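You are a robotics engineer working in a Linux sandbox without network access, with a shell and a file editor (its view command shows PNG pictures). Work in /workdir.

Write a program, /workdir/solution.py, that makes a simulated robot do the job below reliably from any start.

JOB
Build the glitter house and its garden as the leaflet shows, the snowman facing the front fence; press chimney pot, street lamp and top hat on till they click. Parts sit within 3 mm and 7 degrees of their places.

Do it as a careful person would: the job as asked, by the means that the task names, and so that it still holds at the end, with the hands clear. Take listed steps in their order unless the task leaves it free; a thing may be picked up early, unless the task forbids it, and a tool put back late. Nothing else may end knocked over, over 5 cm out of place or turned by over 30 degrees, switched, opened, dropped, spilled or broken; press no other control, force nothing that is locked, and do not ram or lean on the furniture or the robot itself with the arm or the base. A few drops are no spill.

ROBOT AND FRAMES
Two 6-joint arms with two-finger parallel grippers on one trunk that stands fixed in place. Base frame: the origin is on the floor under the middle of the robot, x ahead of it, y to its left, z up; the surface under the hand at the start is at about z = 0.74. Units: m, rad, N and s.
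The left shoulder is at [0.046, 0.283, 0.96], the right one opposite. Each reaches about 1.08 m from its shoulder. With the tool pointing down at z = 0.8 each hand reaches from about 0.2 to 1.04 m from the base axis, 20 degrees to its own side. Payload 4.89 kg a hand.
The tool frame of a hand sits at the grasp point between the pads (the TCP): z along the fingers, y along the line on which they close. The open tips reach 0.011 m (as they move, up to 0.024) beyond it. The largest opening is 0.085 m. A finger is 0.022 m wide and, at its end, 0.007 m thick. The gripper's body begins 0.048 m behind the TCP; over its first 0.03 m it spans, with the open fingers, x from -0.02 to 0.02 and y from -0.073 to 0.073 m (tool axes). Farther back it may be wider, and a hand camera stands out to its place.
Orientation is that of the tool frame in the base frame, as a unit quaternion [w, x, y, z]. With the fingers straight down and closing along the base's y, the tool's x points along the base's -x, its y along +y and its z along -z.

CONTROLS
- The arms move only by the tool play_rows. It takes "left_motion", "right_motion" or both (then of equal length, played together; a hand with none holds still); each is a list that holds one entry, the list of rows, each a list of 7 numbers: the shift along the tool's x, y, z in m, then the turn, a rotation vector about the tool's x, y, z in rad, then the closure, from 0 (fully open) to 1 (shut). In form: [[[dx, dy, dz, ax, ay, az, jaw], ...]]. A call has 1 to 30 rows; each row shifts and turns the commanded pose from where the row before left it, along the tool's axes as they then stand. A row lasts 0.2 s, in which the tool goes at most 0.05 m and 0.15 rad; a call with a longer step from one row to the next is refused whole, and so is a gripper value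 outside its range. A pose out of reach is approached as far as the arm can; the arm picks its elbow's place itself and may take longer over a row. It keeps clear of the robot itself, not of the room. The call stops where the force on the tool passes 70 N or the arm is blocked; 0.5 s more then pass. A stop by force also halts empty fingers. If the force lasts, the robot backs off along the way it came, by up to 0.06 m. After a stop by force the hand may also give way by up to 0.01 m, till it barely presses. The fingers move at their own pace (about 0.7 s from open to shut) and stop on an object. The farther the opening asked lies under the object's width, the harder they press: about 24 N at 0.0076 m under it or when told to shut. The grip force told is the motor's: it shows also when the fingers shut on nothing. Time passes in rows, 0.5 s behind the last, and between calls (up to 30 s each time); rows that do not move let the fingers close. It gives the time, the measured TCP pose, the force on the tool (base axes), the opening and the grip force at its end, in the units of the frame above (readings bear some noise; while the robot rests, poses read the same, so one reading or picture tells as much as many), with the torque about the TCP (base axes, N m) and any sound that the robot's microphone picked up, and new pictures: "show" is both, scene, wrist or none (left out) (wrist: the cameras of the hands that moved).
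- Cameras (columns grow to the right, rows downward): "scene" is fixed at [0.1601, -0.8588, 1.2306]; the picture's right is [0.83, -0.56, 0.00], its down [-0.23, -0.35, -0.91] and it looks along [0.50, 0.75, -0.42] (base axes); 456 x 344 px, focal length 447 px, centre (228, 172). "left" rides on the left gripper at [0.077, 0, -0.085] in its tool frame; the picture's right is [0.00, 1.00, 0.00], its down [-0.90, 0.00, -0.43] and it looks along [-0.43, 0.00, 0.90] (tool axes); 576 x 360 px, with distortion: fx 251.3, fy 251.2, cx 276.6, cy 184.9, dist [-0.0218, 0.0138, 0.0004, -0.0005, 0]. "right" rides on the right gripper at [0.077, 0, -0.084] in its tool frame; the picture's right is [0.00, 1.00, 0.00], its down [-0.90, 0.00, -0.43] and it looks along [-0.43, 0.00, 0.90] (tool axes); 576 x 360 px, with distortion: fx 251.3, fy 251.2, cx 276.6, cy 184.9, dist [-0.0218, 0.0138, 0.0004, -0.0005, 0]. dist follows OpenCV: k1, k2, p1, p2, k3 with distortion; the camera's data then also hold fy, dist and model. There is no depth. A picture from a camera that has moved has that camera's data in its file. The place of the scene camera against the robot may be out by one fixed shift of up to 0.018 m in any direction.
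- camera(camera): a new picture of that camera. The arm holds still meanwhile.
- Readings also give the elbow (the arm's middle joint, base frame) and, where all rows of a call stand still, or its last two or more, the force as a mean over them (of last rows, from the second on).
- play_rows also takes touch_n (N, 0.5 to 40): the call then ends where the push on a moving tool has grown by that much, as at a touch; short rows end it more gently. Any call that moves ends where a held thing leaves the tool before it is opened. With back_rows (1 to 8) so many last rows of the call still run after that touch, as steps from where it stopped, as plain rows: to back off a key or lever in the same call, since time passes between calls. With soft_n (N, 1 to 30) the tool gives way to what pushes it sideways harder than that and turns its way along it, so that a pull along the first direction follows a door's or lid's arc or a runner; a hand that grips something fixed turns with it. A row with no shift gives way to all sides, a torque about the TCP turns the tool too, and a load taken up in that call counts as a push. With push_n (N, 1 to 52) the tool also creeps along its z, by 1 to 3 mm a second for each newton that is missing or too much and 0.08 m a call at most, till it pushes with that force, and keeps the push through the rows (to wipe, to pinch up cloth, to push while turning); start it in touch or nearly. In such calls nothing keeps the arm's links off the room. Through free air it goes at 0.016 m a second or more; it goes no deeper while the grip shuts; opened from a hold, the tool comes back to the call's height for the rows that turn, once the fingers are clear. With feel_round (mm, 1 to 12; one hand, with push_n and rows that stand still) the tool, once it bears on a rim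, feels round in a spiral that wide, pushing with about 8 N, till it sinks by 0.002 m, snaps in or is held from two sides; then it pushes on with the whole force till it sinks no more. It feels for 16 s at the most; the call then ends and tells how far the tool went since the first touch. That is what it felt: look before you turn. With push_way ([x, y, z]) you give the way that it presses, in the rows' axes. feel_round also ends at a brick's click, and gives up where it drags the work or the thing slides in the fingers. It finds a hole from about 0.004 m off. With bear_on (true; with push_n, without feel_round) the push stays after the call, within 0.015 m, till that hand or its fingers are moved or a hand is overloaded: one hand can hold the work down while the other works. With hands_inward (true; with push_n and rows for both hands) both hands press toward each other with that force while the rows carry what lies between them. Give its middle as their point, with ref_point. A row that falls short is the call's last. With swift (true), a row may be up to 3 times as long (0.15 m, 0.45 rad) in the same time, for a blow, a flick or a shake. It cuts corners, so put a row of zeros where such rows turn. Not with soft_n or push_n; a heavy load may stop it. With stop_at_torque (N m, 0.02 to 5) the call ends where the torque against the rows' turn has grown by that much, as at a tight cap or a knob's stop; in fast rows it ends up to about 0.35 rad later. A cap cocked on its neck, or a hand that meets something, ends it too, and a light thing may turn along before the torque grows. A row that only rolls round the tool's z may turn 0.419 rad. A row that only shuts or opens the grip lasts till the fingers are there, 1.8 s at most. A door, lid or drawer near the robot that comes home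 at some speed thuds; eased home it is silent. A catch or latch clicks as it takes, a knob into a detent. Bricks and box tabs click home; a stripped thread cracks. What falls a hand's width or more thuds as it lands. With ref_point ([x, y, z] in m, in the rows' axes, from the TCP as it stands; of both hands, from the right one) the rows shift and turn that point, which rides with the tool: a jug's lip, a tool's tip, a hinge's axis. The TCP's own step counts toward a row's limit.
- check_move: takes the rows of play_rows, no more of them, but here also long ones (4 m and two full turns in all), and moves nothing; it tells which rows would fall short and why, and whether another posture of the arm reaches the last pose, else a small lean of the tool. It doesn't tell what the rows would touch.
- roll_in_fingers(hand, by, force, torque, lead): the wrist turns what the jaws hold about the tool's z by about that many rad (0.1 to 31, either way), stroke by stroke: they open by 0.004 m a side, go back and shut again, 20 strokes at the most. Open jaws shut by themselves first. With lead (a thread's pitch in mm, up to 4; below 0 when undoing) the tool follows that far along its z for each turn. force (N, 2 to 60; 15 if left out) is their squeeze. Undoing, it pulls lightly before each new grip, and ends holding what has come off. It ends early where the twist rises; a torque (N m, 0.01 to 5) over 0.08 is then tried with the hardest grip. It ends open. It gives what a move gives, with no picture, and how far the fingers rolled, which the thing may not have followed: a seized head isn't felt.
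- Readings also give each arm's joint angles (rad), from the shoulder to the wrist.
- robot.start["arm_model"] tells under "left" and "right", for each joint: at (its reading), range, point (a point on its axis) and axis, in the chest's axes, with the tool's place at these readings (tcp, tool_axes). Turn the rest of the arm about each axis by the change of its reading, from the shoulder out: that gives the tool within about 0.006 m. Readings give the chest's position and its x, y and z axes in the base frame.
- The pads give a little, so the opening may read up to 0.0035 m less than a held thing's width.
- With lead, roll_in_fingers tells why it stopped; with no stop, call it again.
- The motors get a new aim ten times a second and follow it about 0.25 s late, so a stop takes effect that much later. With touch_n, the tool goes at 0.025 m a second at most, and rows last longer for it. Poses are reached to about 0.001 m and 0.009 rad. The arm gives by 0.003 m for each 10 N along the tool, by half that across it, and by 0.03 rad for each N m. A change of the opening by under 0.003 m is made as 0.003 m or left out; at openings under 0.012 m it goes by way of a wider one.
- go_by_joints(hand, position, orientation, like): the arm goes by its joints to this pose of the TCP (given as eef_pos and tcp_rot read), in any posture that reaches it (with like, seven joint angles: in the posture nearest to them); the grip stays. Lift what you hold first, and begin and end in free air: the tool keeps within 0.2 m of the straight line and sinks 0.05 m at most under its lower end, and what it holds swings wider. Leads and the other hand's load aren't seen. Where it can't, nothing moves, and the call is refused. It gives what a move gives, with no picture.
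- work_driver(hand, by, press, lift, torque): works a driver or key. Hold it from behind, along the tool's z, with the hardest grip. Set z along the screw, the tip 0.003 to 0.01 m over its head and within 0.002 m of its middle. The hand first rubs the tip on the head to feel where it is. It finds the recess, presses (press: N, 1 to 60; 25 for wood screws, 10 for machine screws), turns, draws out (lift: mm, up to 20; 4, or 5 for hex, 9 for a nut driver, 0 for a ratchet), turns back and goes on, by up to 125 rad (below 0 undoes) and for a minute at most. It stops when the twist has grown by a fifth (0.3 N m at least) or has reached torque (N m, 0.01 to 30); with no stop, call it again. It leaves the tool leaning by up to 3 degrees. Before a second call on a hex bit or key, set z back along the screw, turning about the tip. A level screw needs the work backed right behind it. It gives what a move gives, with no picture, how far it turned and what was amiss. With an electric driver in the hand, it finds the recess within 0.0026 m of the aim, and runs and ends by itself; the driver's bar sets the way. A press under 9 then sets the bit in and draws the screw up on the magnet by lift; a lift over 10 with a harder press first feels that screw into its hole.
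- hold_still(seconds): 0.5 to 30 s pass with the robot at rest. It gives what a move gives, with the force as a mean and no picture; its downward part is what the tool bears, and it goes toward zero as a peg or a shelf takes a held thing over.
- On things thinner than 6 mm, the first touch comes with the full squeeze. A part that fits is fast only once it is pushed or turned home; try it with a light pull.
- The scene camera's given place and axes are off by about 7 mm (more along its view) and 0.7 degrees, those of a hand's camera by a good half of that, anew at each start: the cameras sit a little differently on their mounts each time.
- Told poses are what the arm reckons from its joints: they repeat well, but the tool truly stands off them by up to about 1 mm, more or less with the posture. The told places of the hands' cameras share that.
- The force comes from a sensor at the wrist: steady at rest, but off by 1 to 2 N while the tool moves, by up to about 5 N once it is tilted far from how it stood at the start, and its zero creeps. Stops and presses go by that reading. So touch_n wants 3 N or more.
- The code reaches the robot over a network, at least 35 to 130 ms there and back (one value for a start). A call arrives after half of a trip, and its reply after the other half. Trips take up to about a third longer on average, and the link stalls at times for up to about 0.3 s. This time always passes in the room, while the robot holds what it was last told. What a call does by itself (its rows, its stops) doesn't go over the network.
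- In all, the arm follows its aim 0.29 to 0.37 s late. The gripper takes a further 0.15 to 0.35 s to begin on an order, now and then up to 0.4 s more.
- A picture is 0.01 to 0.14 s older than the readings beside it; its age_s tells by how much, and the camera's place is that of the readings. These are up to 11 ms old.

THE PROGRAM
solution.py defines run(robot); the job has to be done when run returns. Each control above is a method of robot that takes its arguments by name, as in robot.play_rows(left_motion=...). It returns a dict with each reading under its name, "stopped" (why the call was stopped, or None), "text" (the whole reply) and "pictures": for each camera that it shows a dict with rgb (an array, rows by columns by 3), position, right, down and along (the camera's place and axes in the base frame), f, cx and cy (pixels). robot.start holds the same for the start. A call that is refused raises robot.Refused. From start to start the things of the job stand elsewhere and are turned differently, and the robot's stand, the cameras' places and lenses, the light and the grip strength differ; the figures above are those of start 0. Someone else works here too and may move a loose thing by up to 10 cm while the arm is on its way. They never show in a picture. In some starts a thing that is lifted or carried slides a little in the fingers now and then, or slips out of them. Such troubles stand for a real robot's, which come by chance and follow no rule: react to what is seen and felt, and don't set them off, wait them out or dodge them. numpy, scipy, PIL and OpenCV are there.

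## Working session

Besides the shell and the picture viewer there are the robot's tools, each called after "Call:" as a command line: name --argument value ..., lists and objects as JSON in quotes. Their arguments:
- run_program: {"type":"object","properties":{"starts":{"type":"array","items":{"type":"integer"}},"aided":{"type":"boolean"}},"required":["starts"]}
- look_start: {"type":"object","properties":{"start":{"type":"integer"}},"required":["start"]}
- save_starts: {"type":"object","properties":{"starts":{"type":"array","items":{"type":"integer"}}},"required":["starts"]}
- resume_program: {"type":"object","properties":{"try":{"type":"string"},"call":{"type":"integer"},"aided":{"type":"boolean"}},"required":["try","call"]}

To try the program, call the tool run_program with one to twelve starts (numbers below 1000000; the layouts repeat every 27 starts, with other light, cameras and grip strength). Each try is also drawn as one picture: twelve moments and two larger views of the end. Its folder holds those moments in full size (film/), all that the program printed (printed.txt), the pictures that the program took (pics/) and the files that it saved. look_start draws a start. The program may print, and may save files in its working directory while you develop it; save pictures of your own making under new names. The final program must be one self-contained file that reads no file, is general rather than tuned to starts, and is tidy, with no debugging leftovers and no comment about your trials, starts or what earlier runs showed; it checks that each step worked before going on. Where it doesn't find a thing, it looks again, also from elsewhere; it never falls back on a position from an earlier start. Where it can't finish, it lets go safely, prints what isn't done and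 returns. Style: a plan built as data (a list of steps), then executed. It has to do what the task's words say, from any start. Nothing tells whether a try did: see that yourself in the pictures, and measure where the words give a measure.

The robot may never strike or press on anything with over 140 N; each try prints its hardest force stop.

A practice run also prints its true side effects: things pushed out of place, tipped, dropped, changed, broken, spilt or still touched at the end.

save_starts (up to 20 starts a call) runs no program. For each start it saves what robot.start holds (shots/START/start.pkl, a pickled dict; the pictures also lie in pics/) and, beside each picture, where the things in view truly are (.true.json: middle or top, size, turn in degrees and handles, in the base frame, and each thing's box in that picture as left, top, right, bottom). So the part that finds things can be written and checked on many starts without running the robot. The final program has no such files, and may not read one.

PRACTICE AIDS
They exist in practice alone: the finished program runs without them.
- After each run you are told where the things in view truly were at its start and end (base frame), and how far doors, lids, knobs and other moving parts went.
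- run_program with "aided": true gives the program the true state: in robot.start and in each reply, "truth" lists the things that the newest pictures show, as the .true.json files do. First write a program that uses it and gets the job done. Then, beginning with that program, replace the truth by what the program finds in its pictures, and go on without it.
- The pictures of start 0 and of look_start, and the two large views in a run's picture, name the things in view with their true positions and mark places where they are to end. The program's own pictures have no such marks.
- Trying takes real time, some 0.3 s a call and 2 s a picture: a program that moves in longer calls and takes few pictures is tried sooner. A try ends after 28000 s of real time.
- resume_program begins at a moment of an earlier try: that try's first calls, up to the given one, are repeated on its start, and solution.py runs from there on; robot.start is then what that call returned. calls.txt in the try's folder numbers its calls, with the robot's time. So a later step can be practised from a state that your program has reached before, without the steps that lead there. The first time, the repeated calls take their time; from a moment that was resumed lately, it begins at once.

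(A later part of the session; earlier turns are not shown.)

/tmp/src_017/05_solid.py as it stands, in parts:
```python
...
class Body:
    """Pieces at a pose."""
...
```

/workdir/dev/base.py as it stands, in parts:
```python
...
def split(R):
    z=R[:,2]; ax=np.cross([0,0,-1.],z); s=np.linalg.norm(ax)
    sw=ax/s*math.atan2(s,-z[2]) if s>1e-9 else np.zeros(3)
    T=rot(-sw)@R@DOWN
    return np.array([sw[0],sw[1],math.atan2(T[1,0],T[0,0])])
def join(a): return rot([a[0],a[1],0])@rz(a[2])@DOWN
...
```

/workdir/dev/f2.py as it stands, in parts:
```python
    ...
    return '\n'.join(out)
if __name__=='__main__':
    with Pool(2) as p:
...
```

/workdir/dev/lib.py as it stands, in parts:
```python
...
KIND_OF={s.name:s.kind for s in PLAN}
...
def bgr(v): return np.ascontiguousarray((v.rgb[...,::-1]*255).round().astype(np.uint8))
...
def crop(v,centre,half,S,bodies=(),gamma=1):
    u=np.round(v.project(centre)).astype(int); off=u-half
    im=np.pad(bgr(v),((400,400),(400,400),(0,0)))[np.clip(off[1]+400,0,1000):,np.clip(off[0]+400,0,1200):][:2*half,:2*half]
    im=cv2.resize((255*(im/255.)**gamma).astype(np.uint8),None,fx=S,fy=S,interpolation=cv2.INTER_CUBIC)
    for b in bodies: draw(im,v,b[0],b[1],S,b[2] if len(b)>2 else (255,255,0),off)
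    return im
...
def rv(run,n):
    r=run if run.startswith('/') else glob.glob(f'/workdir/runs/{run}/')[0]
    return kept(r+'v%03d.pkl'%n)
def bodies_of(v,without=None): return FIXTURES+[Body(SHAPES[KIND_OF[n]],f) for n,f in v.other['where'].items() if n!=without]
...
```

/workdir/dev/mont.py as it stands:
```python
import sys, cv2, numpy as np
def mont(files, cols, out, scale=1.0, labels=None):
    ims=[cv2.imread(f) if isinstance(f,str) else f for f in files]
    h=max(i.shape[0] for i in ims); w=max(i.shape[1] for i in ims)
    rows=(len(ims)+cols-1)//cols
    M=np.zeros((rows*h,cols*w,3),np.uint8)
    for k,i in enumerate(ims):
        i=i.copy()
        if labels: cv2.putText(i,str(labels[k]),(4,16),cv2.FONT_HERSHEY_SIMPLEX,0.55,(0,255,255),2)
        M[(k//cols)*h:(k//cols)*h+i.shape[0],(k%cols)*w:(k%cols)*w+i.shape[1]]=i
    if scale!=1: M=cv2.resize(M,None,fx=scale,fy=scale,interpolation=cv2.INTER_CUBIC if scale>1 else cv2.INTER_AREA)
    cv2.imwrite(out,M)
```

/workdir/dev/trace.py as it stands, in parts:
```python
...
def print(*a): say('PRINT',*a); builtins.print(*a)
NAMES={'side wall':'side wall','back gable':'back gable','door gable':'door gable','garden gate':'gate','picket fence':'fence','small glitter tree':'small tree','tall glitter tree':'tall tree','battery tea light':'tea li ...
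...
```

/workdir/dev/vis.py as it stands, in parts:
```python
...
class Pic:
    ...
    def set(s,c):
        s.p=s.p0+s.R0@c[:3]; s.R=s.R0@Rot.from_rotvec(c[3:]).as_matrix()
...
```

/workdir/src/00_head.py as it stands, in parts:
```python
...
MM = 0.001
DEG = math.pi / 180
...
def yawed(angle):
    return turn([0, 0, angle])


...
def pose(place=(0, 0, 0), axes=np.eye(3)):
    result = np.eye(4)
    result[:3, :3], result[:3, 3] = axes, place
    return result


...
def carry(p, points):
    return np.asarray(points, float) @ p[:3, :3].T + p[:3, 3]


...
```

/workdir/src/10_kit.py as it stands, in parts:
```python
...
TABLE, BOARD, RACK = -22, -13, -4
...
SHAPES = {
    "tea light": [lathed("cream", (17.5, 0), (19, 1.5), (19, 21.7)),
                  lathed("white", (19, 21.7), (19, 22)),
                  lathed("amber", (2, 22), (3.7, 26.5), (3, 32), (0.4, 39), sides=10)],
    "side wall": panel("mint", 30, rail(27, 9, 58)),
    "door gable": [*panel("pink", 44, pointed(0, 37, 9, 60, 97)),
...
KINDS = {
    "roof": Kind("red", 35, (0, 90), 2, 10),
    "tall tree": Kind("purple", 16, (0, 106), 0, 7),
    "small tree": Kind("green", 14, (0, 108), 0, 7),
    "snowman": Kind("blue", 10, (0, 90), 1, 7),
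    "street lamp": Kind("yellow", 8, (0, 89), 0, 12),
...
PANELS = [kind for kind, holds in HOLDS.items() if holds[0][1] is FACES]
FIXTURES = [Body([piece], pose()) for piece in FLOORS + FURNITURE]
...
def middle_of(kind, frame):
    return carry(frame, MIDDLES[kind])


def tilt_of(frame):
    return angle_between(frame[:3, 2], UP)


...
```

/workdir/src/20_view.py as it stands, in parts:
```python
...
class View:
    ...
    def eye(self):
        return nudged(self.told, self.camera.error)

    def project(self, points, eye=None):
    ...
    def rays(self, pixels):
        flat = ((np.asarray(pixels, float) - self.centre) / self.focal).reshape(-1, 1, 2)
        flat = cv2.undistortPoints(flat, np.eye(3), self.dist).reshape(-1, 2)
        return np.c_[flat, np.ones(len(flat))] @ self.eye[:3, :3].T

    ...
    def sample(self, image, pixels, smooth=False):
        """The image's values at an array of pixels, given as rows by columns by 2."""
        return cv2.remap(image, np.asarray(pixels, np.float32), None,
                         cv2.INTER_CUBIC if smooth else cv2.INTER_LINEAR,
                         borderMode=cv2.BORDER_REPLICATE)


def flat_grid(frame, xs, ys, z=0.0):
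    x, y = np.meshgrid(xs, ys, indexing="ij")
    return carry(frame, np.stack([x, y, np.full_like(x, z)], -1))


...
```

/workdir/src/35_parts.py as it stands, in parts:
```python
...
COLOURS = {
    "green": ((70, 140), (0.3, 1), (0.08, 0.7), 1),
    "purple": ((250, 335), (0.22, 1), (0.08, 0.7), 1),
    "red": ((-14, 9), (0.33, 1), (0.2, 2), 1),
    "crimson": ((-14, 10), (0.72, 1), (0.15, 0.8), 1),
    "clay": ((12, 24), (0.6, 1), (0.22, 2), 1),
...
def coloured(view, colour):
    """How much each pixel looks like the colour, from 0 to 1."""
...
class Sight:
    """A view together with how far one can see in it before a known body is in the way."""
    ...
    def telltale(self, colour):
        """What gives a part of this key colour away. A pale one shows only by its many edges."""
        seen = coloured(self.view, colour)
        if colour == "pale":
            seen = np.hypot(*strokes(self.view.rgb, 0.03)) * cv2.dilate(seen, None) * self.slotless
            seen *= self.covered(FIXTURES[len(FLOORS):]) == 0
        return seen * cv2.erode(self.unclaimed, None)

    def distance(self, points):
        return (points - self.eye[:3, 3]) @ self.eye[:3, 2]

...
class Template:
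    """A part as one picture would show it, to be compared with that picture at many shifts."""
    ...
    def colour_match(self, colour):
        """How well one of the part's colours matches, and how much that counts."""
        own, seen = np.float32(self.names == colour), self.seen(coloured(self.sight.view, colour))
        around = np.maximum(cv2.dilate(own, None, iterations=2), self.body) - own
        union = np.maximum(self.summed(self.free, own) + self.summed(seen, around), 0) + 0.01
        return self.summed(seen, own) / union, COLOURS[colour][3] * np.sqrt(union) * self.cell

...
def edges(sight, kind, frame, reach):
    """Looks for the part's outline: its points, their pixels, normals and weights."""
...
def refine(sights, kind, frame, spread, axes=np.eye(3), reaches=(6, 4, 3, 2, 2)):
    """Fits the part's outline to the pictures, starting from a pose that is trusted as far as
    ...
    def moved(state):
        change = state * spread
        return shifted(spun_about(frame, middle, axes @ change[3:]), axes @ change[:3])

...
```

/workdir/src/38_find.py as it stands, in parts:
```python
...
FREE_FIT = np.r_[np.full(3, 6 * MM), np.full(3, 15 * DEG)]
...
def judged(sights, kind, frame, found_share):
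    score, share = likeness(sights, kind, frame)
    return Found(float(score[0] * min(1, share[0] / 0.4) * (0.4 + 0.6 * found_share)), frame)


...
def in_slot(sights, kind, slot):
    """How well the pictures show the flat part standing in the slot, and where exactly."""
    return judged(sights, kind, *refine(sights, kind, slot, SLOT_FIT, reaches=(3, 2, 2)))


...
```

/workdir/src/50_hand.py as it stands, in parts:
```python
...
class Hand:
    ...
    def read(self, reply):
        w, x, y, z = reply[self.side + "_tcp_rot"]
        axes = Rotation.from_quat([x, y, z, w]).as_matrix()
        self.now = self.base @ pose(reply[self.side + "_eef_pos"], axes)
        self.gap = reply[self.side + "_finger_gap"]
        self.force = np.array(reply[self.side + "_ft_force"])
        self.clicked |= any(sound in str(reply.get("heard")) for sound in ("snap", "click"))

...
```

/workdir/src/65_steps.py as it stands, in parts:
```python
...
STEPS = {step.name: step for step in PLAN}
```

View /workdir/v/a.png

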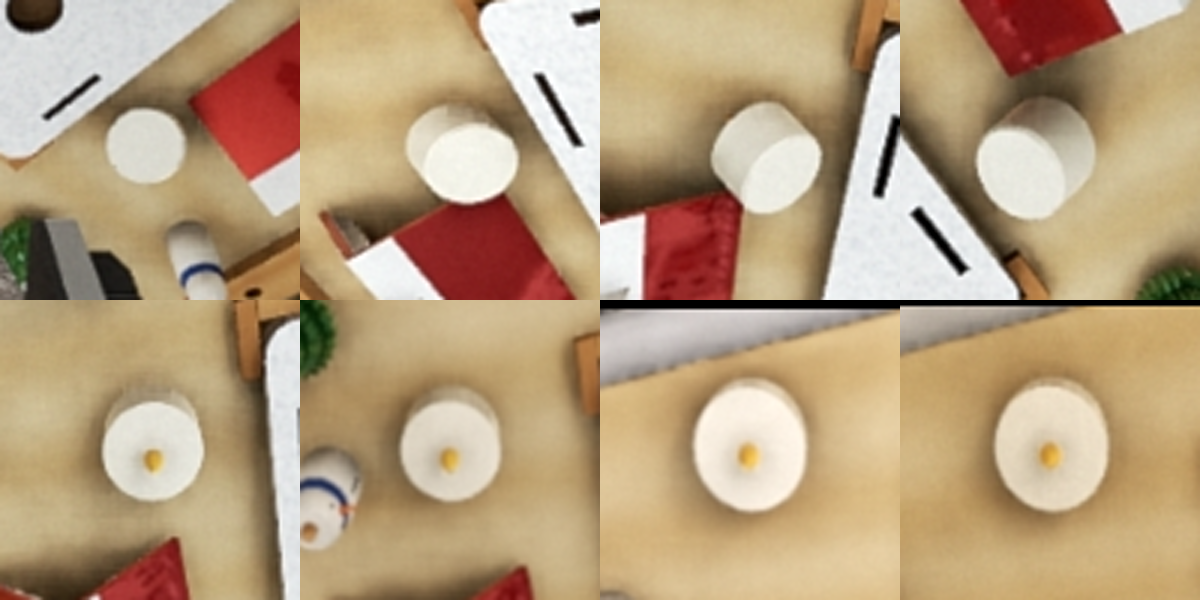

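```bash
cd /workdir/dev && cat > h3.py <<'E'
from lib import *
import re
ims=[]
for run in ('027_start14','027_start7','027_start13','027_start19','027_start0','027_start1','026_start2','026_start9'):
    L=open(f'/workdir/runs/{run}/log.txt').read()
    ns=[int(x) for x in re.findall(r'close v(\d+) tea light',L)]
    n=ns[-1] if run!='027_start14' else 30
    v=rv(run,n); f=pose([0.04,0.03,-0.009]); 
    coloured(v,'cream'); h,s,val=v.cache['hsv']
    bal=cv2.GaussianBlur(v.soft,(0,0),1.0)/v.camera.white.astype(np.float32)
    warm=(bal[...,0]-bal[...,2])/np.maximum(bal[...,0],0.1)
    im=bgr(v)[:260,100:460]; ims.append(im)
    ims.append(cv2.applyColorMap(np.clip((warm+0.05)/0.25*255,0,255).astype(np.uint8),cv2.COLORMAP_TURBO)[:260,100:460])
mont(ims,4,'/workdir/v/a.png',0.85)
E
./py h3.py
```

```text
(no output)
```

View /workdir/v/a.png

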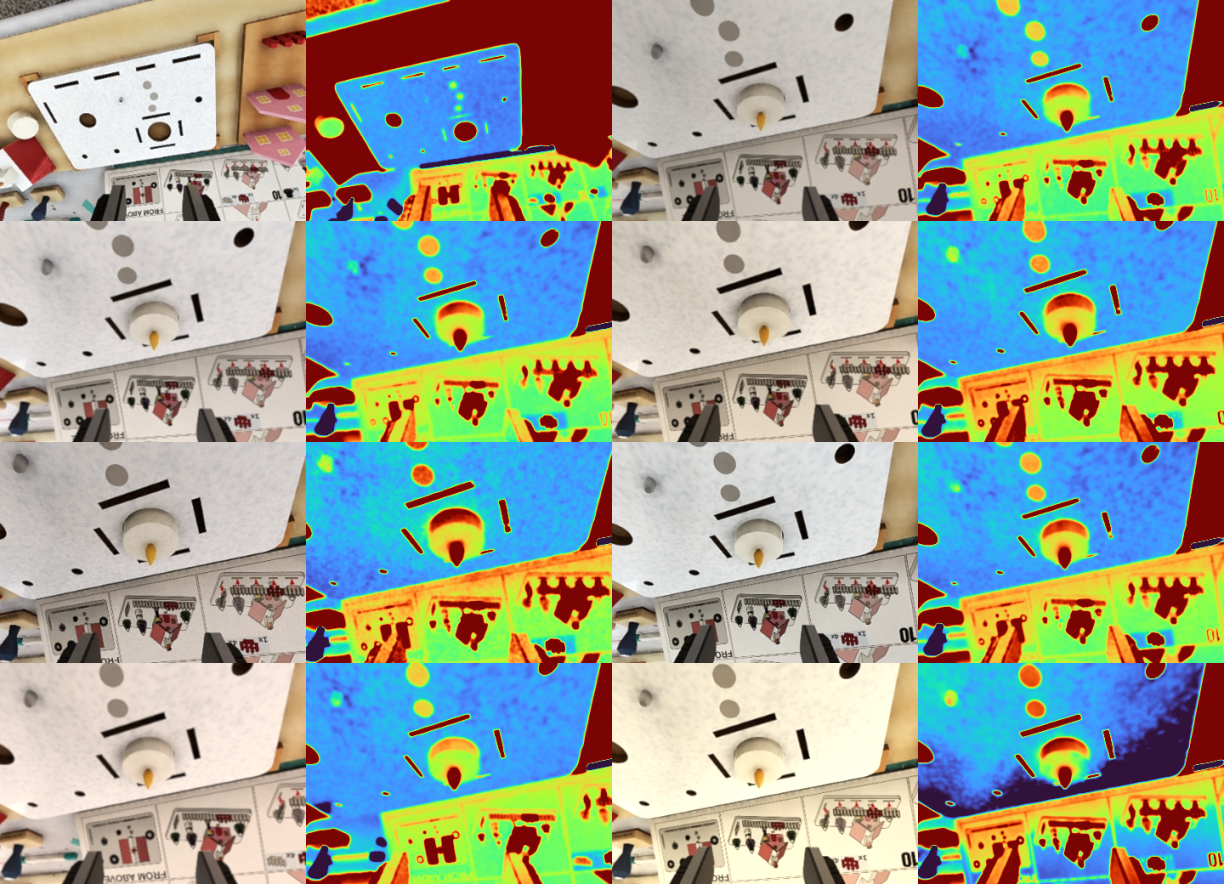

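```bash
cd /workdir/dev && cp -r ../src ../bak/src_027 && cat > bench.py <<'E'
# survey data sets with the parts' poses: (run, first view, name, frame, known others)
from lib import *
import re
def parse(m): 
    p=np.array([float(x) for x in m[0].split()])*MM; t,y=float(m[1])*DEG,float(m[2])*DEG
    return p
def surveys(pattern='02[67]*'):
    out=[]
    for r in sorted(glob.glob(f'/workdir/runs/{pattern}/')):
        run=r.split('/')[-2]; L=open(r+'log.txt').read()
        for n,name,sc,pl,t in re.findall(r'search v(\d+) ([a-z ]+) (\d\.\d\d) \[([^\]]*)\] t(\d+)',L):
            n=int(n)
            if float(sc)<0.5 and KIND_OF[name]!='fence': continue
            try: f=rv(run,n+4).other['where'].get(name)
            except Exception: continue
            if f is None or np.linalg.norm(f[:3,3]*1000-np.array([float(x) for x in pl.split()]))>1: continue
            if name=='top hat' and float(sc)<0.6: continue
            out.append((run,n,name,f,float(sc)))
    return out
def setup(run,n,name):
    vs=[rv(run,n+i) for i in range(4)]
    where=dict(vs[0].other['where']); later=rv(run,n+4).other['where']; order=list(KINDS)
    for k,f in later.items():
        if order.index(KIND_OF[k])<order.index(KIND_OF[name]): where[k]=f
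    where.pop(name,None)
    bodies=FIXTURES+[Body(SHAPES[KIND_OF[k]],f) for k,f in where.items()]
    y=np.mean([ (v.eye[:3,3]+v.rays(np.array([[v.centre[0],v.centre[1]-0.25*v.focal[1]]]))[0]*0.32)[1] for v in vs])
    return [Sight(v,bodies) for v in vs],where,y
if __name__=='__main__':
    S=surveys(); pickle.dump(S,open('/tmp/surveys.pkl','wb')); print(len(S))
    import collections; print(collections.Counter(KIND_OF[s[2]] for s in S))
    print([(s[0],s[1],s[4]) for s in S if s[2]=='top hat'])
E
time ./py bench.py
cat > h4.py <<'E'
from bench import *
def blobs(patches,blur,kappa):
    near=cv2.GaussianBlur(patches,(0,0),blur)
    xx,yy,xy=(cv2.Sobel(near,-1,*o,scale=blur**2/4) for o in ((2,0),(0,2),(1,1)))
    return np.maximum(-(xx+yy)/2-kappa*np.hypot((xx-yy)/2,xy),0)
def spots2(sights,kind,xs,ys,count,kappa,sc,power):
    key, radius = KINDS[kind].key, KINDS[kind].radius * MM
    cell = max(3 * MM, radius / 3)
    heights = np.arange(TABLE * MM + radius / 2, 0.055, 2 * cell)
    places = np.stack([flat_grid(pose(), np.arange(*xs, cell), np.arange(*ys, cell), z) for z in heights])
    flat = places.reshape(-1, places.shape[2], 3)
    votes, seen = np.zeros((2, *flat.shape[:2]))
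    for sight in sights:
        view = sight.view
        blur = sc * radius * view.focal[0] / np.linalg.norm(flat.mean((0, 1)) - sight.eye[:3, 3])
        pixels = view.project(flat, sight.eye)
        free = sight.free(pixels, sight.distance(flat) + 4 * MM)
        patches = sight.telltale(key)
        free &= view.sample(sight.unclaimed, pixels) > 0.5
        votes += free * view.sample(blobs(patches,blur,kappa)**power, pixels)
        seen += free
    votes = (votes / np.maximum(seen + 0.5, 2.5)).reshape(places.shape[:3])
    spots=[]
    while len(spots) < count and votes.max() > 0.01:
        spots.append((places[np.unravel_index(votes.argmax(), votes.shape)],votes.max()))
        votes[np.linalg.norm(places[..., :2] - spots[-1][0][:2], axis=-1) < 8 * MM + 1.5 * radius] = 0
    return spots
if __name__=='__main__':
  for run,n in (('027_start7',6),('027_start10',6),('027_start6',121),('027_start6',6),('027_start6',134)):
    sights,where,y=setup(run,n,'top hat')
    for kappa,sc in ((0.7,0.7),(1,0.7),(1,0.9)):
        print(run,round(y,2),kappa,sc,' '.join('%s %.2f'%(np.round(p*1000).astype(int),v) for p,v in spots2(sights,'top hat',(-0.155,0.16),(y-0.28,y+0.26),5,kappa,sc,0.5)))
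E
./py h4.py
```

```text
333
Counter({'fence': 107, 'side wall': 41, 'small tree': 40, 'tall tree': 24, 'street lamp': 21, 'roof': 20, 'door gable': 20, 'back gable': 20, 'gate': 20, 'tea light': 11, 'chimney pot': 6, 'top hat': 3})
[('026_start2', 6, 0.67), ('026_start9', 6, 0.73), ('027_start6', 6, 0.76)]
027_start7 -0.28 0.7 0.7 [ -71 -392   -5] 0.48 [ 130 -167   -5] 0.31 [ 148 -116   43] 0.31 [ 109 -143  -11] 0.28 [136 -68  25] 0.27
027_start7 -0.28 1 0.7 [ -71 -392   -5] 0.47 [ 148 -116   43] 0.30 [136 -68  25] 0.27 [ 130 -167   -5] 0.27 [ 109 -146  -11] 0.25
027_start7 -0.28 1 0.9 [ -71 -392   -5] 0.47 [ 133 -167  -11] 0.26 [ 148 -116   43] 0.23 [139 -65  25] 0.22 [-155 -254  -17] 0.21
027_start10 -0.28 0.7 0.7 [  25 -394   -5] 0.48 [ 148 -115   43] 0.32 [136 -67  25] 0.32 [-155 -298  -17] 0.31 [ 130 -166   -5] 0.28
027_start10 -0.28 1 0.7 [  25 -394   -5] 0.47 [136 -67  25] 0.31 [ 148 -115   43] 0.31 [-155 -298  -17] 0.29 [ 148 -139   43] 0.25
027_start10 -0.28 1 0.9 [  25 -394   -5] 0.46 [-155 -298  -17] 0.28 [136 -67  25] 0.25 [ 136 -166   -5] 0.24 [139 -22  37] 0.21
027_start6 -0.3 0.7 0.7 [  13 -454  -17] 0.39 [ 148 -115   43] 0.31 [ 133 -166  -11] 0.30 [-122  -73   19] 0.28 [136 -67  25] 0.27
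027_start6 -0.3 1 0.7 [  13 -454  -17] 0.38 [ 148 -115   43] 0.31 [ 136 -166   -5] 0.27 [136 -67  25] 0.26 [-113  -76   31] 0.24
027_start6 -0.3 1 0.9 [  13 -454  -17] 0.37 [ 136 -169    1] 0.29 [-110  -79   37] 0.25 [ 151 -115   43] 0.24 [133 -64  19] 0.23
027_start6 -0.28 0.7 0.7 [  76 -464  -17] 0.48 [ 148 -116   43] 0.30 [-119  -62   25] 0.29 [ 127 -167   -5] 0.27 [ 151 -167   31] 0.24
027_start6 -0.28 1 0.7 [  73 -464  -17] 0.47 [ 148 -116   43] 0.29 [-119  -62   25] 0.25 [ 133 -167    1] 0.23 [136 -68  25] 0.23
027_start6 -0.28 1 0.9 [  76 -464  -17] 0.48 [ 133 -167    1] 0.25 [-110  -65   37] 0.25 [ 148 -116   43] 0.23 [-116 -128   25] 0.21
027_start6 -0.01 0.7 0.7 [ 148 -115   43] 0.34 [ 55 -19   7] 0.32 [ 142 -229   43] 0.31 [142 -19  31] 0.29 [157 164  55] 0.29
027_start6 -0.01 1 0.7 [ 148 -115   43] 0.33 [ 139 -226   49] 0.30 [ 58 -16   7] 0.28 [139 200  31] 0.28 [142 -19  31] 0.28
027_start6 -0.01 1 0.9 [ 142 -226   49] 0.31 [ 55 -19   7] 0.29 [157 161  55] 0.26 [139 200  31] 0.23 [ 142 -115   43] 0.22
real	0m0.857s
user	0m0.557s
sys	0m0.293s
```

```bash
cd /workdir/dev && cat > h5.py <<'E'
from lib import *
import re,collections
S=collections.defaultdict(list); C=collections.defaultdict(list)
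for r in sorted(glob.glob('/workdir/runs/02[67]*/')):
    L=open(r+'log.txt').read(); seen=set()
    for name,sc in re.findall(r'search v\d+ ([a-z ]+) (\d\.\d\d)',L):
        if name not in seen: S[KIND_OF[name]].append(float(sc)); seen.add(name)
    for name,sc in re.findall(r'close v\d+ ([a-z ]+) (\d\.\d\d)',L): C[KIND_OF[name]].append(float(sc))
for k in KINDS: print('%-12s'%k,np.percentile(S[k],[0,10,50,90]).round(2),np.percentile(C[k],[0,10,50,90]).round(2))
ims=[]
for kind in ('top hat','chimney pot','street lamp'):
  for run in ('027_start1','027_start5','027_start13'):
    L=open(f'/workdir/runs/{run}/log.txt').read()
    n=int(re.findall(r'close v(\d+) '+kind,L[L.index('STEP '+kind):])[0])
    f=rv(run,n+2).other['where'][kind]; v=rv(run,n)
    h=26 if kind!='street lamp' else 52
    ims+= [crop(v,middle_of(kind,f),h,208//h//2,gamma=0.6),crop(v,middle_of(kind,f),h,208//h//2,[(SHAPES[kind],f)],gamma=0.6)]
mont(ims,6,'/workdir/v/a.png')
E
./py h5.py
```

```text
roof         [0.61 0.63 0.68 0.74] [0.65 0.67 0.75 0.81]
tall tree    [0.67 0.71 0.74 0.78] [0.63 0.74 0.84 0.87]
small tree   [0.63 0.67 0.74 0.78] [0.68 0.74 0.8  0.85]
snowman      [0.32 0.37 0.45 0.47] [0.46 0.5  0.52 0.57]
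street lamp  [0.56 0.59 0.64 0.66] [0.52 0.54 0.58 0.65]
tea light    [0.41 0.42 0.5  0.54] [0.41 0.46 0.6  0.7 ]
chimney pot  [0.32 0.4  0.45 0.54] [0.41 0.48 0.54 0.58]
top hat      [0.31 0.32 0.5  0.68] [0.31 0.38 0.46 0.76]
door gable   [0.53 0.68 0.72 0.73] [0.31 0.55 0.64 0.7 ]
back gable   [0.51 0.66 0.68 0.7 ] [0.37 0.55 0.62 0.67]
side wall    [0.47 0.58 0.62 0.65] [0.51 0.54 0.6  0.65]
gate         [0.58 0.63 0.72 0.75] [0.63 0.65 0.69 0.73]
fence        [0.26 0.36 0.45 0.53] [0.25 0.43 0.56 0.65]
```

View /workdir/v/a.png

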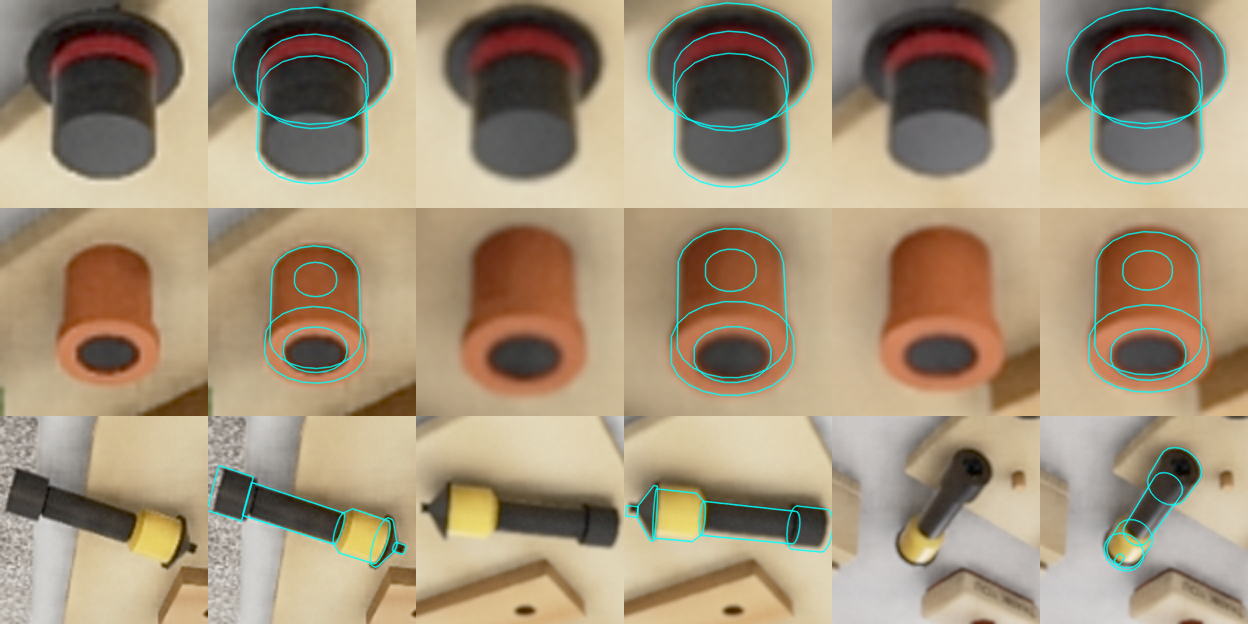

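```bash
cd /workdir/dev && cat > h6.py <<'E'
from lib import *
import re,collections
D=collections.defaultdict(list); F=collections.defaultdict(list)
for r in sorted(glob.glob('/workdir/runs/02[67]*/')):
    run=r.split('/')[-2]; L=open(r+'log.txt').read()
    for n,name,sc,pl in re.findall(r'close v(\d+) ([a-z ]+) (\d\.\d\d) \[([^\]]*)\]',L):
        kind=KIND_OF[name]; n=int(n)
        if kind not in('top hat','chimney pot','street lamp','snowman','tea light') or (kind=='top hat' and run in('027_start6','027_start7','027_start10')): continue
        try: f=rv(run,n+2).other['where'][name]
        except Exception: continue
        if np.linalg.norm(f[:3,3]*1000-np.array([float(x) for x in pl.split()]))>1: continue
        for v in (rv(run,n),rv(run,n+1)):
            s=Sight(v,bodies_of(v,name)); t=Template(s,kind,f,np.zeros((1,3))); coloured(v,'red')
            for c in {p.colour for p in SHAPES[kind]}:
                m=cv2.erode(np.uint8(t.names==c),None)>0
                fit,w=t.colour_match(c); F[kind,c].append((fit[0],w[0]))
                if m.sum()>3: D[kind,c].append(np.array([v.sample(x,t.inner)[m] for x in v.cache['hsv']]).T[np.random.randint(0,m.sum(),50)])
for k in sorted(F):
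    f=np.array(F[k]); line='%-12s %-7s fit %.2f w %.1f'%(*k,(f[:,0]@f[:,1])/f[:,1].sum(),f[:,1].mean()*1000)
    if D[k]:
        d=np.vstack(D[k]); d[:,0]=(d[:,0]+60)%360-60
        line+='  H %s S %s V %s'%tuple(np.percentile(d[:,i],[3,15,50,85,97]).round(2 if i else 0) for i in range(3))
    print(line)
E
./py h6.py
```

```text
chimney pot  black   fit 0.48 w 7.1  H [  4.  14.  20.  29. 151.] S [0.04 0.1  0.32 0.62 0.79] V [0.08 0.11 0.16 0.26 0.36]
chimney pot  clay    fit 0.81 w 17.6  H [14. 16. 17. 18. 20.] S [0.68 0.73 0.82 0.88 0.92] V [0.31 0.43 0.62 0.8  0.89]
chimney pot  umber   fit 0.01 w 5.6  H [ 4.  6. 10. 14. 16.] S [0.74 0.84 0.92 0.96 0.98] V [0.13 0.18 0.29 0.44 0.55]
snowman      blue    fit 0.68 w 17.7  H [219. 220. 221. 222. 225.] S [0.55 0.71 0.77 0.81 0.84] V [0.24 0.29 0.35 0.43 0.49]
snowman      clay    fit 0.40 w 3.4
snowman      white   fit 0.67 w 16.4  H [ 24.  32.  36.  41. 172.] S [0.02 0.05 0.09 0.19 0.32] V [0.35 0.56 0.77 0.91 1.  ]
snowman      wood    fit 0.55 w 1.6  H [ 8. 27. 29. 31. 33.] S [0.09 0.46 0.59 0.64 0.67] V [0.09 0.46 0.62 0.78 0.87]
street lamp  black   fit 0.75 w 27.3  H [-10.  19.  30.  40. 207.] S [0.02 0.05 0.11 0.25 0.45] V [0.05 0.08 0.12 0.2  0.42]
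street lamp  yellow  fit 0.56 w 23.8  H [37. 40. 43. 47. 49.] S [0.46 0.64 0.72 0.77 0.83] V [0.25 0.69 0.88 0.99 1.06]
tea light    amber   fit 0.72 w 17.7  H [33. 34. 36. 39. 41.] S [0.66 0.71 0.75 0.79 0.81] V [0.52 0.66 0.79 0.89 0.98]
tea light    cream   fit 0.34 w 5.4  H [31. 35. 37. 41. 46.] S [0.02 0.11 0.23 0.35 0.4 ] V [0.41 0.52 0.66 0.8  0.88]
tea light    white   fit 0.70 w 15.5  H [38. 40. 42. 44. 47.] S [0.06 0.07 0.09 0.11 0.16] V [0.85 0.91 0.99 1.05 1.1 ]
top hat      black   fit 0.77 w 20.6  H [-10.  15.  29.  47. 238.] S [0.02 0.05 0.15 0.29 0.49] V [0.04 0.07 0.13 0.27 0.44]
top hat      red     fit 0.60 w 7.5  H [-26.  -1.   1. 101. 258.] S [0.12 0.74 0.84 0.88 0.9 ] V [0.1  0.2  0.3  0.38 0.49]
```

```bash
cd /workdir/dev && cat >> bench.py <<'E'
def closes(pattern='02[67]*'):
    out=[]
    for r in sorted(glob.glob(f'/workdir/runs/{pattern}/')):
        run=r.split('/')[-2]; L=open(r+'log.txt').read()
        for n,name,sc,pl in re.findall(r'close v(\d+) ([a-z ]+) (\d\.\d\d) \[([^\]]*)\]',L):
            n=int(n)
            if name=='top hat' and run in('027_start6','027_start7','027_start10') and float(sc)<0.5: continue
            try: f=rv(run,n+2).other['where'][name]
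            except Exception: continue
            if np.linalg.norm(f[:3,3]*1000-np.array([float(x) for x in pl.split()]))<1: out.append((run,n,name,f,float(sc)))
    return out
def close_sights(run,n,name):
    vs=[rv(run,n),rv(run,n+1)]; return [Sight(v,bodies_of(v,name)) for v in vs]
E
cat > h7.py <<'E'
from bench import *
import collections,random
C=closes(); pickle.dump(C,open('/tmp/closes.pkl','wb')); random.seed(1); random.shuffle(C)
R=collections.defaultdict(list)
for run,n,name,f,sc in C:
    kind=KIND_OF[name]
    if len(R[kind])>=10: continue
    ss=close_sights(run,n,name); row=[]
    for s in ss:
        for c in COLOURS: coloured(s.view,c)
    for g in (1,1.6,2.2):
        for s in ss: s.view.soft=cv2.GaussianBlur(s.view.rgb**g,(0,0),0.7)*(1,1.0,1.0)[int(g/0.6)-1]
        fr,sh=refine(ss,kind,f,FREE_FIT,reaches=(3,2,2))
        ms=[]
        for s in ss:
            p,px,nm,w=edges(s,kind,fr,2); ms+=list(np.sum((px-s.view.project(carry(fr,p)))*nm,1)[w>0.3])
        row+=[sh,np.median(ms),np.median(abs(np.array(ms)))]
    R[kind].append(row)
for k in R: print('%-12s'%k,np.mean(R[k],0).round(2))
E
./py h7.py
```

```text
door gable   [ 0.83 -0.14  0.29  0.84 -0.11  0.27  0.83 -0.08  0.25]
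chimney pot  [0.86 0.29 0.35 0.8  0.32 0.36 0.76 0.3  0.35]
fence        [ 0.73 -0.11  0.23  0.75 -0.11  0.24  0.76 -0.1   0.26]
top hat      [ 0.77 -0.28  0.47  0.74 -0.25  0.41  0.65 -0.15  0.34]
side wall    [ 0.9  -0.1   0.27  0.9  -0.09  0.23  0.91 -0.07  0.21]
street lamp  [ 0.75 -0.16  0.4   0.73 -0.08  0.31  0.69 -0.    0.24]
tall tree    [ 0.9  -0.05  0.41  0.86  0.01  0.43  0.8   0.04  0.46]
small tree   [0.84 0.14 0.36 0.8  0.2  0.39 0.75 0.22 0.43]
roof         [ 0.72 -0.13  0.44  0.78 -0.09  0.4   0.8  -0.04  0.35]
tea light    [0.84 0.14 0.26 0.85 0.12 0.24 0.85 0.09 0.23]
snowman      [ 0.62 -0.13  0.47  0.6  -0.05  0.39  0.58 -0.01  0.34]
back gable   [ 0.87 -0.05  0.25  0.87 -0.05  0.25  0.87 -0.04  0.23]
gate         [ 0.79 -0.28  0.37  0.8  -0.23  0.32  0.81 -0.18  0.29]
```

```bash
cd /workdir/dev && sed -n '/STEP right wall/,/STEP roof/p' ../runs/027_start0/log.txt | cut -c1-200 | head -60; cat > h8.py <<'E'
from bench import *
import collections
C=pickle.load(open('/tmp/closes.pkl','rb')); R=collections.defaultdict(list)
for run,n,name,f,sc in C:
    kind=KIND_OF[name]
    if kind not in PANELS or f[1,3]>0.15 or run<'027': continue
    ss=close_sights(run,n,name); slot=pose(np.array(STEPS[name].place)*MM,yawed(STEPS[name].yaw*DEG))
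    fr,sh=refine(ss,kind,slot,FREE_FIT,reaches=(6,4,3,2,2)); free=judged(ss,kind,fr,sh); sl=in_slot(ss,kind,slot)
    v=ss[0].view; c=middle_of(kind,slot); ts=[(np.linalg.norm(carry(v.other['base'],t['centre'])-c),t['tilt']) for t in v.other['truth'] if NAMES.get(t['name'])==kind]
    row=(tilt_of(fr)/DEG,np.linalg.norm(middle_of(kind,fr)-c)*1000,free.score,sl.score,sl.score/free.score,sh)
    t=min(ts) if ts else (0,0)
    if t[1]>1.5 or row[0]>3 or row[4]<0.9: print(run,n,name,np.round(row,2),'truth',round(t[0]*1000,1),t[1])
    else: R[kind].append(row)
for k in R: print('%-12s'%k,len(R[k]),np.median(R[k],0).round(2),np.max(R[k],0).round(2),np.min(R[k],0).round(2))
E
./py h8.py
```

```text
[114 294 453] == STEP right wall
[122 315 473] close v42 right wall 0.63 [ 75.1 294.6 -13. ] t0 y0 err [1.1 0.1 1. ] tilt 0.0/0.0 yaw -0.1
[124 315 475] move 0.3 take 0.1 lean 0 open 23 leave 0.1 lean 0 open 21 to [40.  -4.5 -9. ] t0 y90
[132 334 503]   touch [ -0.4  -0.3 -10.1] [-3.2 -1.1  0.3]
[134 338 512] picked gap 4.7 f 22
[138 346 524] inhand v45 side wall 0.55 moved [ 0.5  0.3 -0.4] | prior err [-0.6  0.3  0.8] tilt 0.0/0.0 yaw -0.2 | fit err [-0.1  0.6  0.4] tilt 0.2/0.0 yaw -0.3
[141 352 534]   touch [-0.  -0.4  8. ] [ 0.3 -0.8  0. ]
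[142 354 539]   push 8 [-0.2 -0.6  7.8] [-1.8  0.8  7.4]
[143 356 546]   stopped stopped in row 5 (left hand): it sank and bears again, or is held from two sides; the commanded pose is now the measured one
[144 357 549]   push 10 feel_round [-0.3 -0.7 -0. ] [ 0.8 -0.6 -0.2]
[151 373 567] close v46 right wall 0.61 [40.6 -4.7 -9. ] t0 y90 err [1.1 0.9 1. ] tilt 0.0/0.0 yaw -0.1
[151 373 567] == STEP left wall
[158 390 584] close v49 left wall 0.51 [  5.1 294.8 -13. ] t0 y0 err [1.2 0.5 1. ] tilt 0.0/0.0 yaw -0.1
[160 390 585] move 0.3 take 0.1 lean 0 open 23 leave 0.1 lean 0 open 21 to [40.  64.5 -9. ] t0 y90
[168 409 606]   touch [-0.5 -0.4 -6.6] [-0.1 -0.5 -0.3]
[171 413 616]   touch [ 0.4  0.6 -3.5] [-0.6 -0.8  1.2]
[173 416 624] picked gap 4.7 f 22
[174 417 627]   stopped stopped in row 5 (left hand): the held thing left the tool; the commanded pose is now the measured one
[175 418 629]   MOVEFAIL [  0.3  -0.6 -49.6] 1.7075472925031877e-06 [ 0.4 -0.7 -0.3] [  4.9 294.8 156.5] t180 y90
[175 418 629] PRINT left wall: the part left the left hand
[185 441 651] search v53 left wall 0.61 [  4.6 295.2 -13. ] t0 y-0
[191 461 669] close v57 left wall 0.56 [  4.9 295.3 -13. ] t0 y0 err [1.  0.9 1. ] tilt 0.0/0.0 yaw -0.1
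[193 461 670] move 0.3 take 0.1 lean 0 open 23 leave 0.1 lean 0 open 21 to [40.  64.5 -9. ] t0 y90
[199 473 682] picked gap 4.7 f 22
[203 481 691] inhand v60 side wall 0.57 moved [0.2 0.3 0.6] | prior err [-0.4  0.3  1. ] tilt 0.4/0.0 yaw -0.5 | fit err [-0.2  0.6  1.7] tilt 7.6/0.0 yaw -0.6
[206 488 700]   touch [-1.  -0.1  7.3] [-0.5 -0.3  0. ]
[207 489 703]   push 8 [-1.1 -0.2  7.2] [-2.5  0.5  7. ]
[208 499 727]   stopped stopped in row 5 (left hand): it sank and bears again, or is held from two sides; the commanded pose is now the measured one
[209 500 730]   push 10 feel_round [-1.6  1.   2. ] [ 0.4 -1.7 -0.7]
[216 515 743] close v61 left wall 0.68 [41.2 65.2 -7.7] t5 y90 err [ 1.2  1.2 -0.8] tilt 5.2/5.0 yaw -0.1
[216 515 743] == STEP door gable
[223 532 757] close v64 door gable 0.64 [  5.1 201.9 -13. ] t0 y-0 err [1.  0.5 0.5] tilt 0.0/0.0 yaw -0.1
[225 532 759] move 0.3 take 0.1 lean 0 open 23 leave 0.2 lean 0 open 21 to [10. 30. -9.] t0 y0
[232 552 777] picked gap 4.7 f 21
[237 558 787] inhand v67 door gable 0.69 moved [ 0.2 -0.4 -1.5] | prior err [ 0.5  2.8 -0.9] tilt 0.2/12.0 yaw -0.3 | fit err [ 0.7  2.4 -2.4] tilt 15.8/12.0 yaw -0.3
[238 562 798]   free [-3.8 -0.5 11. ] [-0.3  0.   4.9]
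[246 570 817]   touch [-0.   0.1 11. ] [ 0.1 -0.5 -0.1]
[247 571 821]   push 8 [ 0.3  0.2 11.1] [-0.8  0.   7.8]
[248 577 836]   stopped stopped in row 5 (left hand): it sank and bears again, or is held from two sides; the commanded pose is now the measured one
[249 578 839]   push 10 feel_round [0.6 2.  1.6] [0.5 0.  0.2]
[256 594 856] close v68 door gable 0.31 [ 7.1 29.  -5.6] t4 y-1 err [-1.   3.5 -0.2] tilt 4.3/39.0 yaw -0.9
[256 594 856] == STEP back gable
[263 611 871] close v71 back gable 0.56 [ 75.5 201.9 -13. ] t0 y0 err [1.4 0.4 0.5] tilt 0.0/0.0 yaw -0.1
[265 611 873] move 0.3 take 0.1 lean 0 open 23 leave 0.2 lean 0 open 21 to [70. 30. -9.] t0 y0
[273 631 894]   touch [-0.  -0.4 -8.9] [-3.7  0.1  0.4]
[275 634 903] picked gap 4.7 f 21
[279 640 911] inhand v74 back gable 0.47 moved [  0.2  -0.1 -16.5] | prior err [-0.3  0.5  0.6] tilt 0.3/0.0 yaw 0.0 | fit err [ -0.1   0.4 -15.9] tilt 0.3/0.0 yaw -0.1
[280 644 916]   free [ 3.9 -0.1 12.1] [ 0.6 -0.8 -0.1]
[284 648 926]   touch [0.3 0.2 7.9] [ 0.6 -0.6 -0.4]
[285 650 931]   push 8 [0.5 0.1 0.1] [-1.4  1.3  9. ]
[293 665 949] close v75 back gable 0.66 [70.6 30.  -9. ] t0 y-0 err [0.2 0.5 0.5] tilt 0.0/0.0 yaw -0.1
[293 665 949] == STEP roof
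027_start0 46 right wall [0.35 1.68 0.75 0.61 0.81 0.9 ] truth 1.6 0
027_start0 61 left wall [5.18 2.17 0.68 0.45 0.66 0.82] truth 3.3 5
027_start0 68 door gable [4.33 3.81 0.31 0.23 0.74 0.39] truth 3.9 39
027_start0 75 back gable [0.8  1.37 0.74 0.66 0.89 0.93] truth 0.8 0
027_start1 36 right wall [1.02 1.71 0.75 0.62 0.82 0.92] truth 2.4 0
027_start1 43 left wall [1.2  1.27 0.7  0.56 0.8  0.91] truth 1.9 0
027_start1 50 door gable [0.89 2.32 0.74 0.59 0.79 0.92] truth 1.4 0
027_start1 128 gate [2.36 1.87 0.8  0.71 0.89 0.84] truth 1.7 0
027_start10 42 right wall [1.6  1.79 0.75 0.62 0.83 0.91] truth 0.8 0
027_start10 49 left wall [1.39 1.28 0.71 0.63 0.9  0.93] truth 1.0 0
027_start10 56 door gable [0.5  1.4  0.73 0.62 0.84 0.92] truth 1.1 0
027_start10 63 back gable [0.2  1.22 0.68 0.61 0.9  0.93] truth 0.4 0
027_start13 36 right wall [0.17 1.66 0.73 0.62 0.84 0.87] truth 1.3 0
027_start13 43 left wall [0.05 0.88 0.68 0.58 0.86 0.83] truth 1.4 0
027_start13 54 door gable [5.76 2.54 0.54 0.56 1.04 0.63] truth 0.6 0
027_start13 69 back gable [0.57 1.8  0.64 0.55 0.86 0.85] truth 1.6 0
027_start13 137 gate [2.42 1.69 0.81 0.72 0.89 0.86] truth 1.0 0
027_start18 51 right wall [0.96 1.44 0.73 0.58 0.79 0.87] truth 1.1 0
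027_start18 58 left wall [1.26 1.4  0.69 0.55 0.79 0.89] truth 1.1 0
027_start18 65 door gable [0.6  1.61 0.71 0.61 0.87 0.87] truth 0.6 0
027_start18 72 back gable [0.11 1.44 0.71 0.59 0.83 0.93] truth 1.1 0
027_start18 168 side fence [0.19 1.12 0.45 0.4  0.88 0.78] truth 0.5 0
027_start19 45 left wall [1.43 0.85 0.69 0.59 0.86 0.88] truth 2.3 0
027_start5 36 right wall [1.66 2.19 0.75 0.58 0.77 0.9 ] truth 1.9 0
027_start5 43 left wall [0.14 1.78 0.69 0.59 0.85 0.89] truth 1.9 0
027_start5 50 door gable [1.61 2.28 0.74 0.54 0.74 0.94] truth 1.0 0
027_start5 57 back gable [0.9  1.66 0.69 0.6  0.87 0.91] truth 1.1 0
027_start5 127 gate [1.79 2.24 0.81 0.7  0.87 0.85] truth 1.4 0
027_start5 148 left fence [0.82 1.21 0.62 0.53 0.85 0.75] truth 0.7 0
027_start6 44 right wall [2.15 1.55 0.69 0.61 0.88 0.82] truth 1.0 0
027_start6 51 left wall [1.86 1.44 0.68 0.59 0.87 0.85] truth 0.9 0
027_start6 58 door gable [1.42 1.46 0.74 0.66 0.88 0.91] truth 0.6 0
027_start7 98 right wall [1.48 1.36 0.73 0.6  0.81 0.91] truth 1.5 0
back gable   5 [0.42 1.12 0.69 0.65 0.93 0.88] [0.54 1.34 0.7  0.66 0.96 0.94] [0.07 0.8  0.66 0.6  0.9  0.84]
fence        22 [0.52 0.81 0.53 0.51 0.97 0.74] [1.22 1.47 0.62 0.61 1.01 0.81] [0.13 0.32 0.41 0.4  0.94 0.58]
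side wall    5 [1.74 1.22 0.72 0.67 0.91 0.9 ] [1.92 1.48 0.74 0.72 0.98 0.91] [1.44 0.79 0.68 0.62 0.9  0.87]
door gable   3 [1.   1.34 0.67 0.61 0.91 0.86] [1.44 1.59 0.72 0.66 0.92 0.92] [0.85 1.26 0.67 0.61 0.91 0.85]
gate         3 [2.51 1.77 0.76 0.72 0.92 0.81] [2.86 2.16 0.79 0.73 0.94 0.84] [2.36 1.72 0.76 0.69 0.91 0.77]
```

```bash
cd /workdir/dev && cat > h9.py <<'E'
import glob,re,numpy as np
n=0;runs=0
for r in sorted(glob.glob('/workdir/runs/02[3467]*/')):
    L=open(r+'log.txt').read(); runs+=1
    for v,k,sc,e,a,b,e2,a2 in re.findall(r'inhand v(\d+) ([a-z ]+) (\S+) moved.*?prior err \[([^\]]*)\] tilt (\S+)/(\S+).*?fit err \[([^\]]*)\] tilt (\S+)/',L):
        n+=1; e=np.array([float(x) for x in e.split()]); e2=np.array([float(x) for x in e2.split()])
        if abs(float(a)-float(b))>2.5 or np.linalg.norm(e)>3 or abs(float(a2)-float(b))>4: print(r.split('/')[-2],v,k,sc,e,a,'true',b,'fit',e2,a2)
print(n,runs)
E
./py h9.py; ls ../runs/027_start0/film | head -3; cat ../start0/pics/000_scene.json | head -c 600
```

```text
024_start1 40 side wall 0.38 [2.  0.2 4.9] 0.3 true 0.0 fit [2.  0.1 4.9] 0.4
024_start1 131 fence 0.17 [-0.5 -1.  12.6] 0.2 true 0.0 fit [-0.5 -0.8 13.5] 0.2
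024_start3 57 roof 0.80 [ 0.1 -0.8  2.9] 0.1 true 0.0 fit [ 0.1 -0.4  1.3] 1.7
026_start12 54 back gable 0.65 [ 0.3 -0.1 17. ] 0.3 true 0.0 fit [ 0.3 -0.1  4.9] 0.4
026_start12 66 roof 0.79 [0.1 0.3 9.1] 0.3 true 0.0 fit [ 0.1  0.1 -0. ] 2.0
026_start2 61 door gable 0.79 [-0.3  1.3  2.9] 0.2 true 0.0 fit [-0.4  1.4 -1.3] 0.4
026_start2 96 small tree 0.45 [-1.1 -0.1  3.9] 0.2 true 0.0 fit [-1.4 -0.2  2.3] 0.5
026_start8 64 side wall 0.30 [1.3 0.5 5.1] 0.2 true 1.0 fit [ 1.4  0.4 -2.2] 0.2
027_start0 60 side wall 0.57 [-0.4  0.3  1. ] 0.4 true 0.0 fit [-0.2  0.6  1.7] 7.6
027_start0 67 door gable 0.69 [ 0.5  2.8 -0.9] 0.2 true 12.0 fit [ 0.7  2.4 -2.4] 15.8
027_start0 81 roof 0.76 [-0.5 -0.5  7.3] 0.3 true 0.0 fit [-0.2 -0.4  0.3] 1.2
027_start1 56 back gable 0.33 [-0.1 -0.3  9. ] 0.3 true 0.0 fit [ 0.3 -0.3  1. ] 0.2
027_start1 141 fence 0.00 [-0.1 -0.5  0.1] 0.2 true 1.0 fit [-0.1 -1.1 -0.1] 8.1
027_start1 155 fence 0.00 [-0.8  0.5  0.9] 0.2 true 0.0 fit [-0.2  0.5  2.5] 24.3
027_start10 90 small tree 0.48 [ 0.3 -0.1  3.5] 0.3 true 0.0 fit [0.3 0.1 0.2] 0.4
027_start13 42 side wall 0.30 [1.4 0.1 5. ] 0.3 true 0.0 fit [ 1.2  0.  -3.3] 0.3
027_start13 143 fence 0.00 [0.2 0.  0.3] 0.2 true 0.0 fit [ 0.2 -0.5 -1.3] 8.1
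027_start13 157 fence 0.00 [-0.1  0.1  4.2] 0.3 true 0.0 fit [-0.1 -0.2  3.1] 16.1
027_start13 164 fence 0.00 [-0.5 -0.3  3.6] 0.1 true 0.0 fit [-0.8 -0.3  2.2] 24.0
027_start15 130 fence 0.00 [-0.5  0.6 -0.7] 0.3 true 0.0 fit [-0.6  0.5 -1.6] 15.8
027_start15 137 fence 0.00 [ 0.4 -0.  -0.1] 0.1 true 0.0 fit [ 0.4 -0.  -0.2] 24.1
027_start15 144 fence 0.00 [-0.5  1.3 -0.3] 0.2 true 0.0 fit [-0.5  1.1 -1.4] 16.1
027_start15 151 fence 0.00 [ 0.7  0.4 -1.2] 0.1 true 1.0 fit [ 0.7  0.4 -1.3] 15.9
027_start18 146 fence 0.00 [0.3 0.1 0.3] 0.0 true 0.0 fit [ 0.4 -0.8 -0.7] 15.7
027_start18 160 fence 0.00 [-0.6  0.5  0. ] 0.0 true 0.0 fit [-0.4 -0.3 -0.5] 15.7
027_start19 58 back gable 0.75 [-1.   0.5 10.5] 0.2 true 0.0 fit [-1.4  0.  -5.2] 0.3
027_start19 149 gate 0.26 [-0.8 -1.  -0. ] 0.2 true 1.0 fit [-0.8 -0.9  0.1] 15.9
027_start19 156 fence 0.00 [-0.6  2.2 -0.5] 0.1 true 0.0 fit [-0.6  1.4 -1.7] 15.7
027_start5 42 side wall 0.42 [ 1.5 -0.5  1.1] 0.3 true 0.0 fit [ 1.3 -0.5  0.5] 23.8
027_start5 94 small tree 0.72 [0.1 0.2 3.7] 0.0 true 0.0 fit [-0.1  0.5  1. ] 0.1
027_start5 133 fence 0.00 [-0.2 -0.9  0.8] 0.0 true 0.0 fit [-0.2 -1.4 -0.4] 7.8
027_start6 43 side wall 0.72 [0.4 0.1 6.3] 0.1 true 0.0 fit [-0.   0.1 -1.8] 0.1
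027_start6 50 side wall 0.70 [0.6 0.2 6.3] 0.1 true 0.0 fit [ 0.1  0.4 -2. ] 0.2
027_start7 97 side wall 0.41 [2.2 0.6 0.9] 0.2 true 0.0 fit [2.  0.5 1. ] 16.1
027_start7 104 side wall 0.28 [1.6 0.3 0.4] 0.1 true 0.0 fit [ 1.3  0.2 -0.8] 8.0
315 26
00_0s.png
01_40s.png
02_114s.png
{"position": [0.1601, -0.8588, 1.2306], "right": [0.8306, -0.5569, 0.0], "down": [-0.2349, -0.3504, -0.9067], "along": [0.5049, 0.7531, -0.4218], "f": 447.3, "cx": 228.0, "cy": 172.0, "age_s": 0.035}
```

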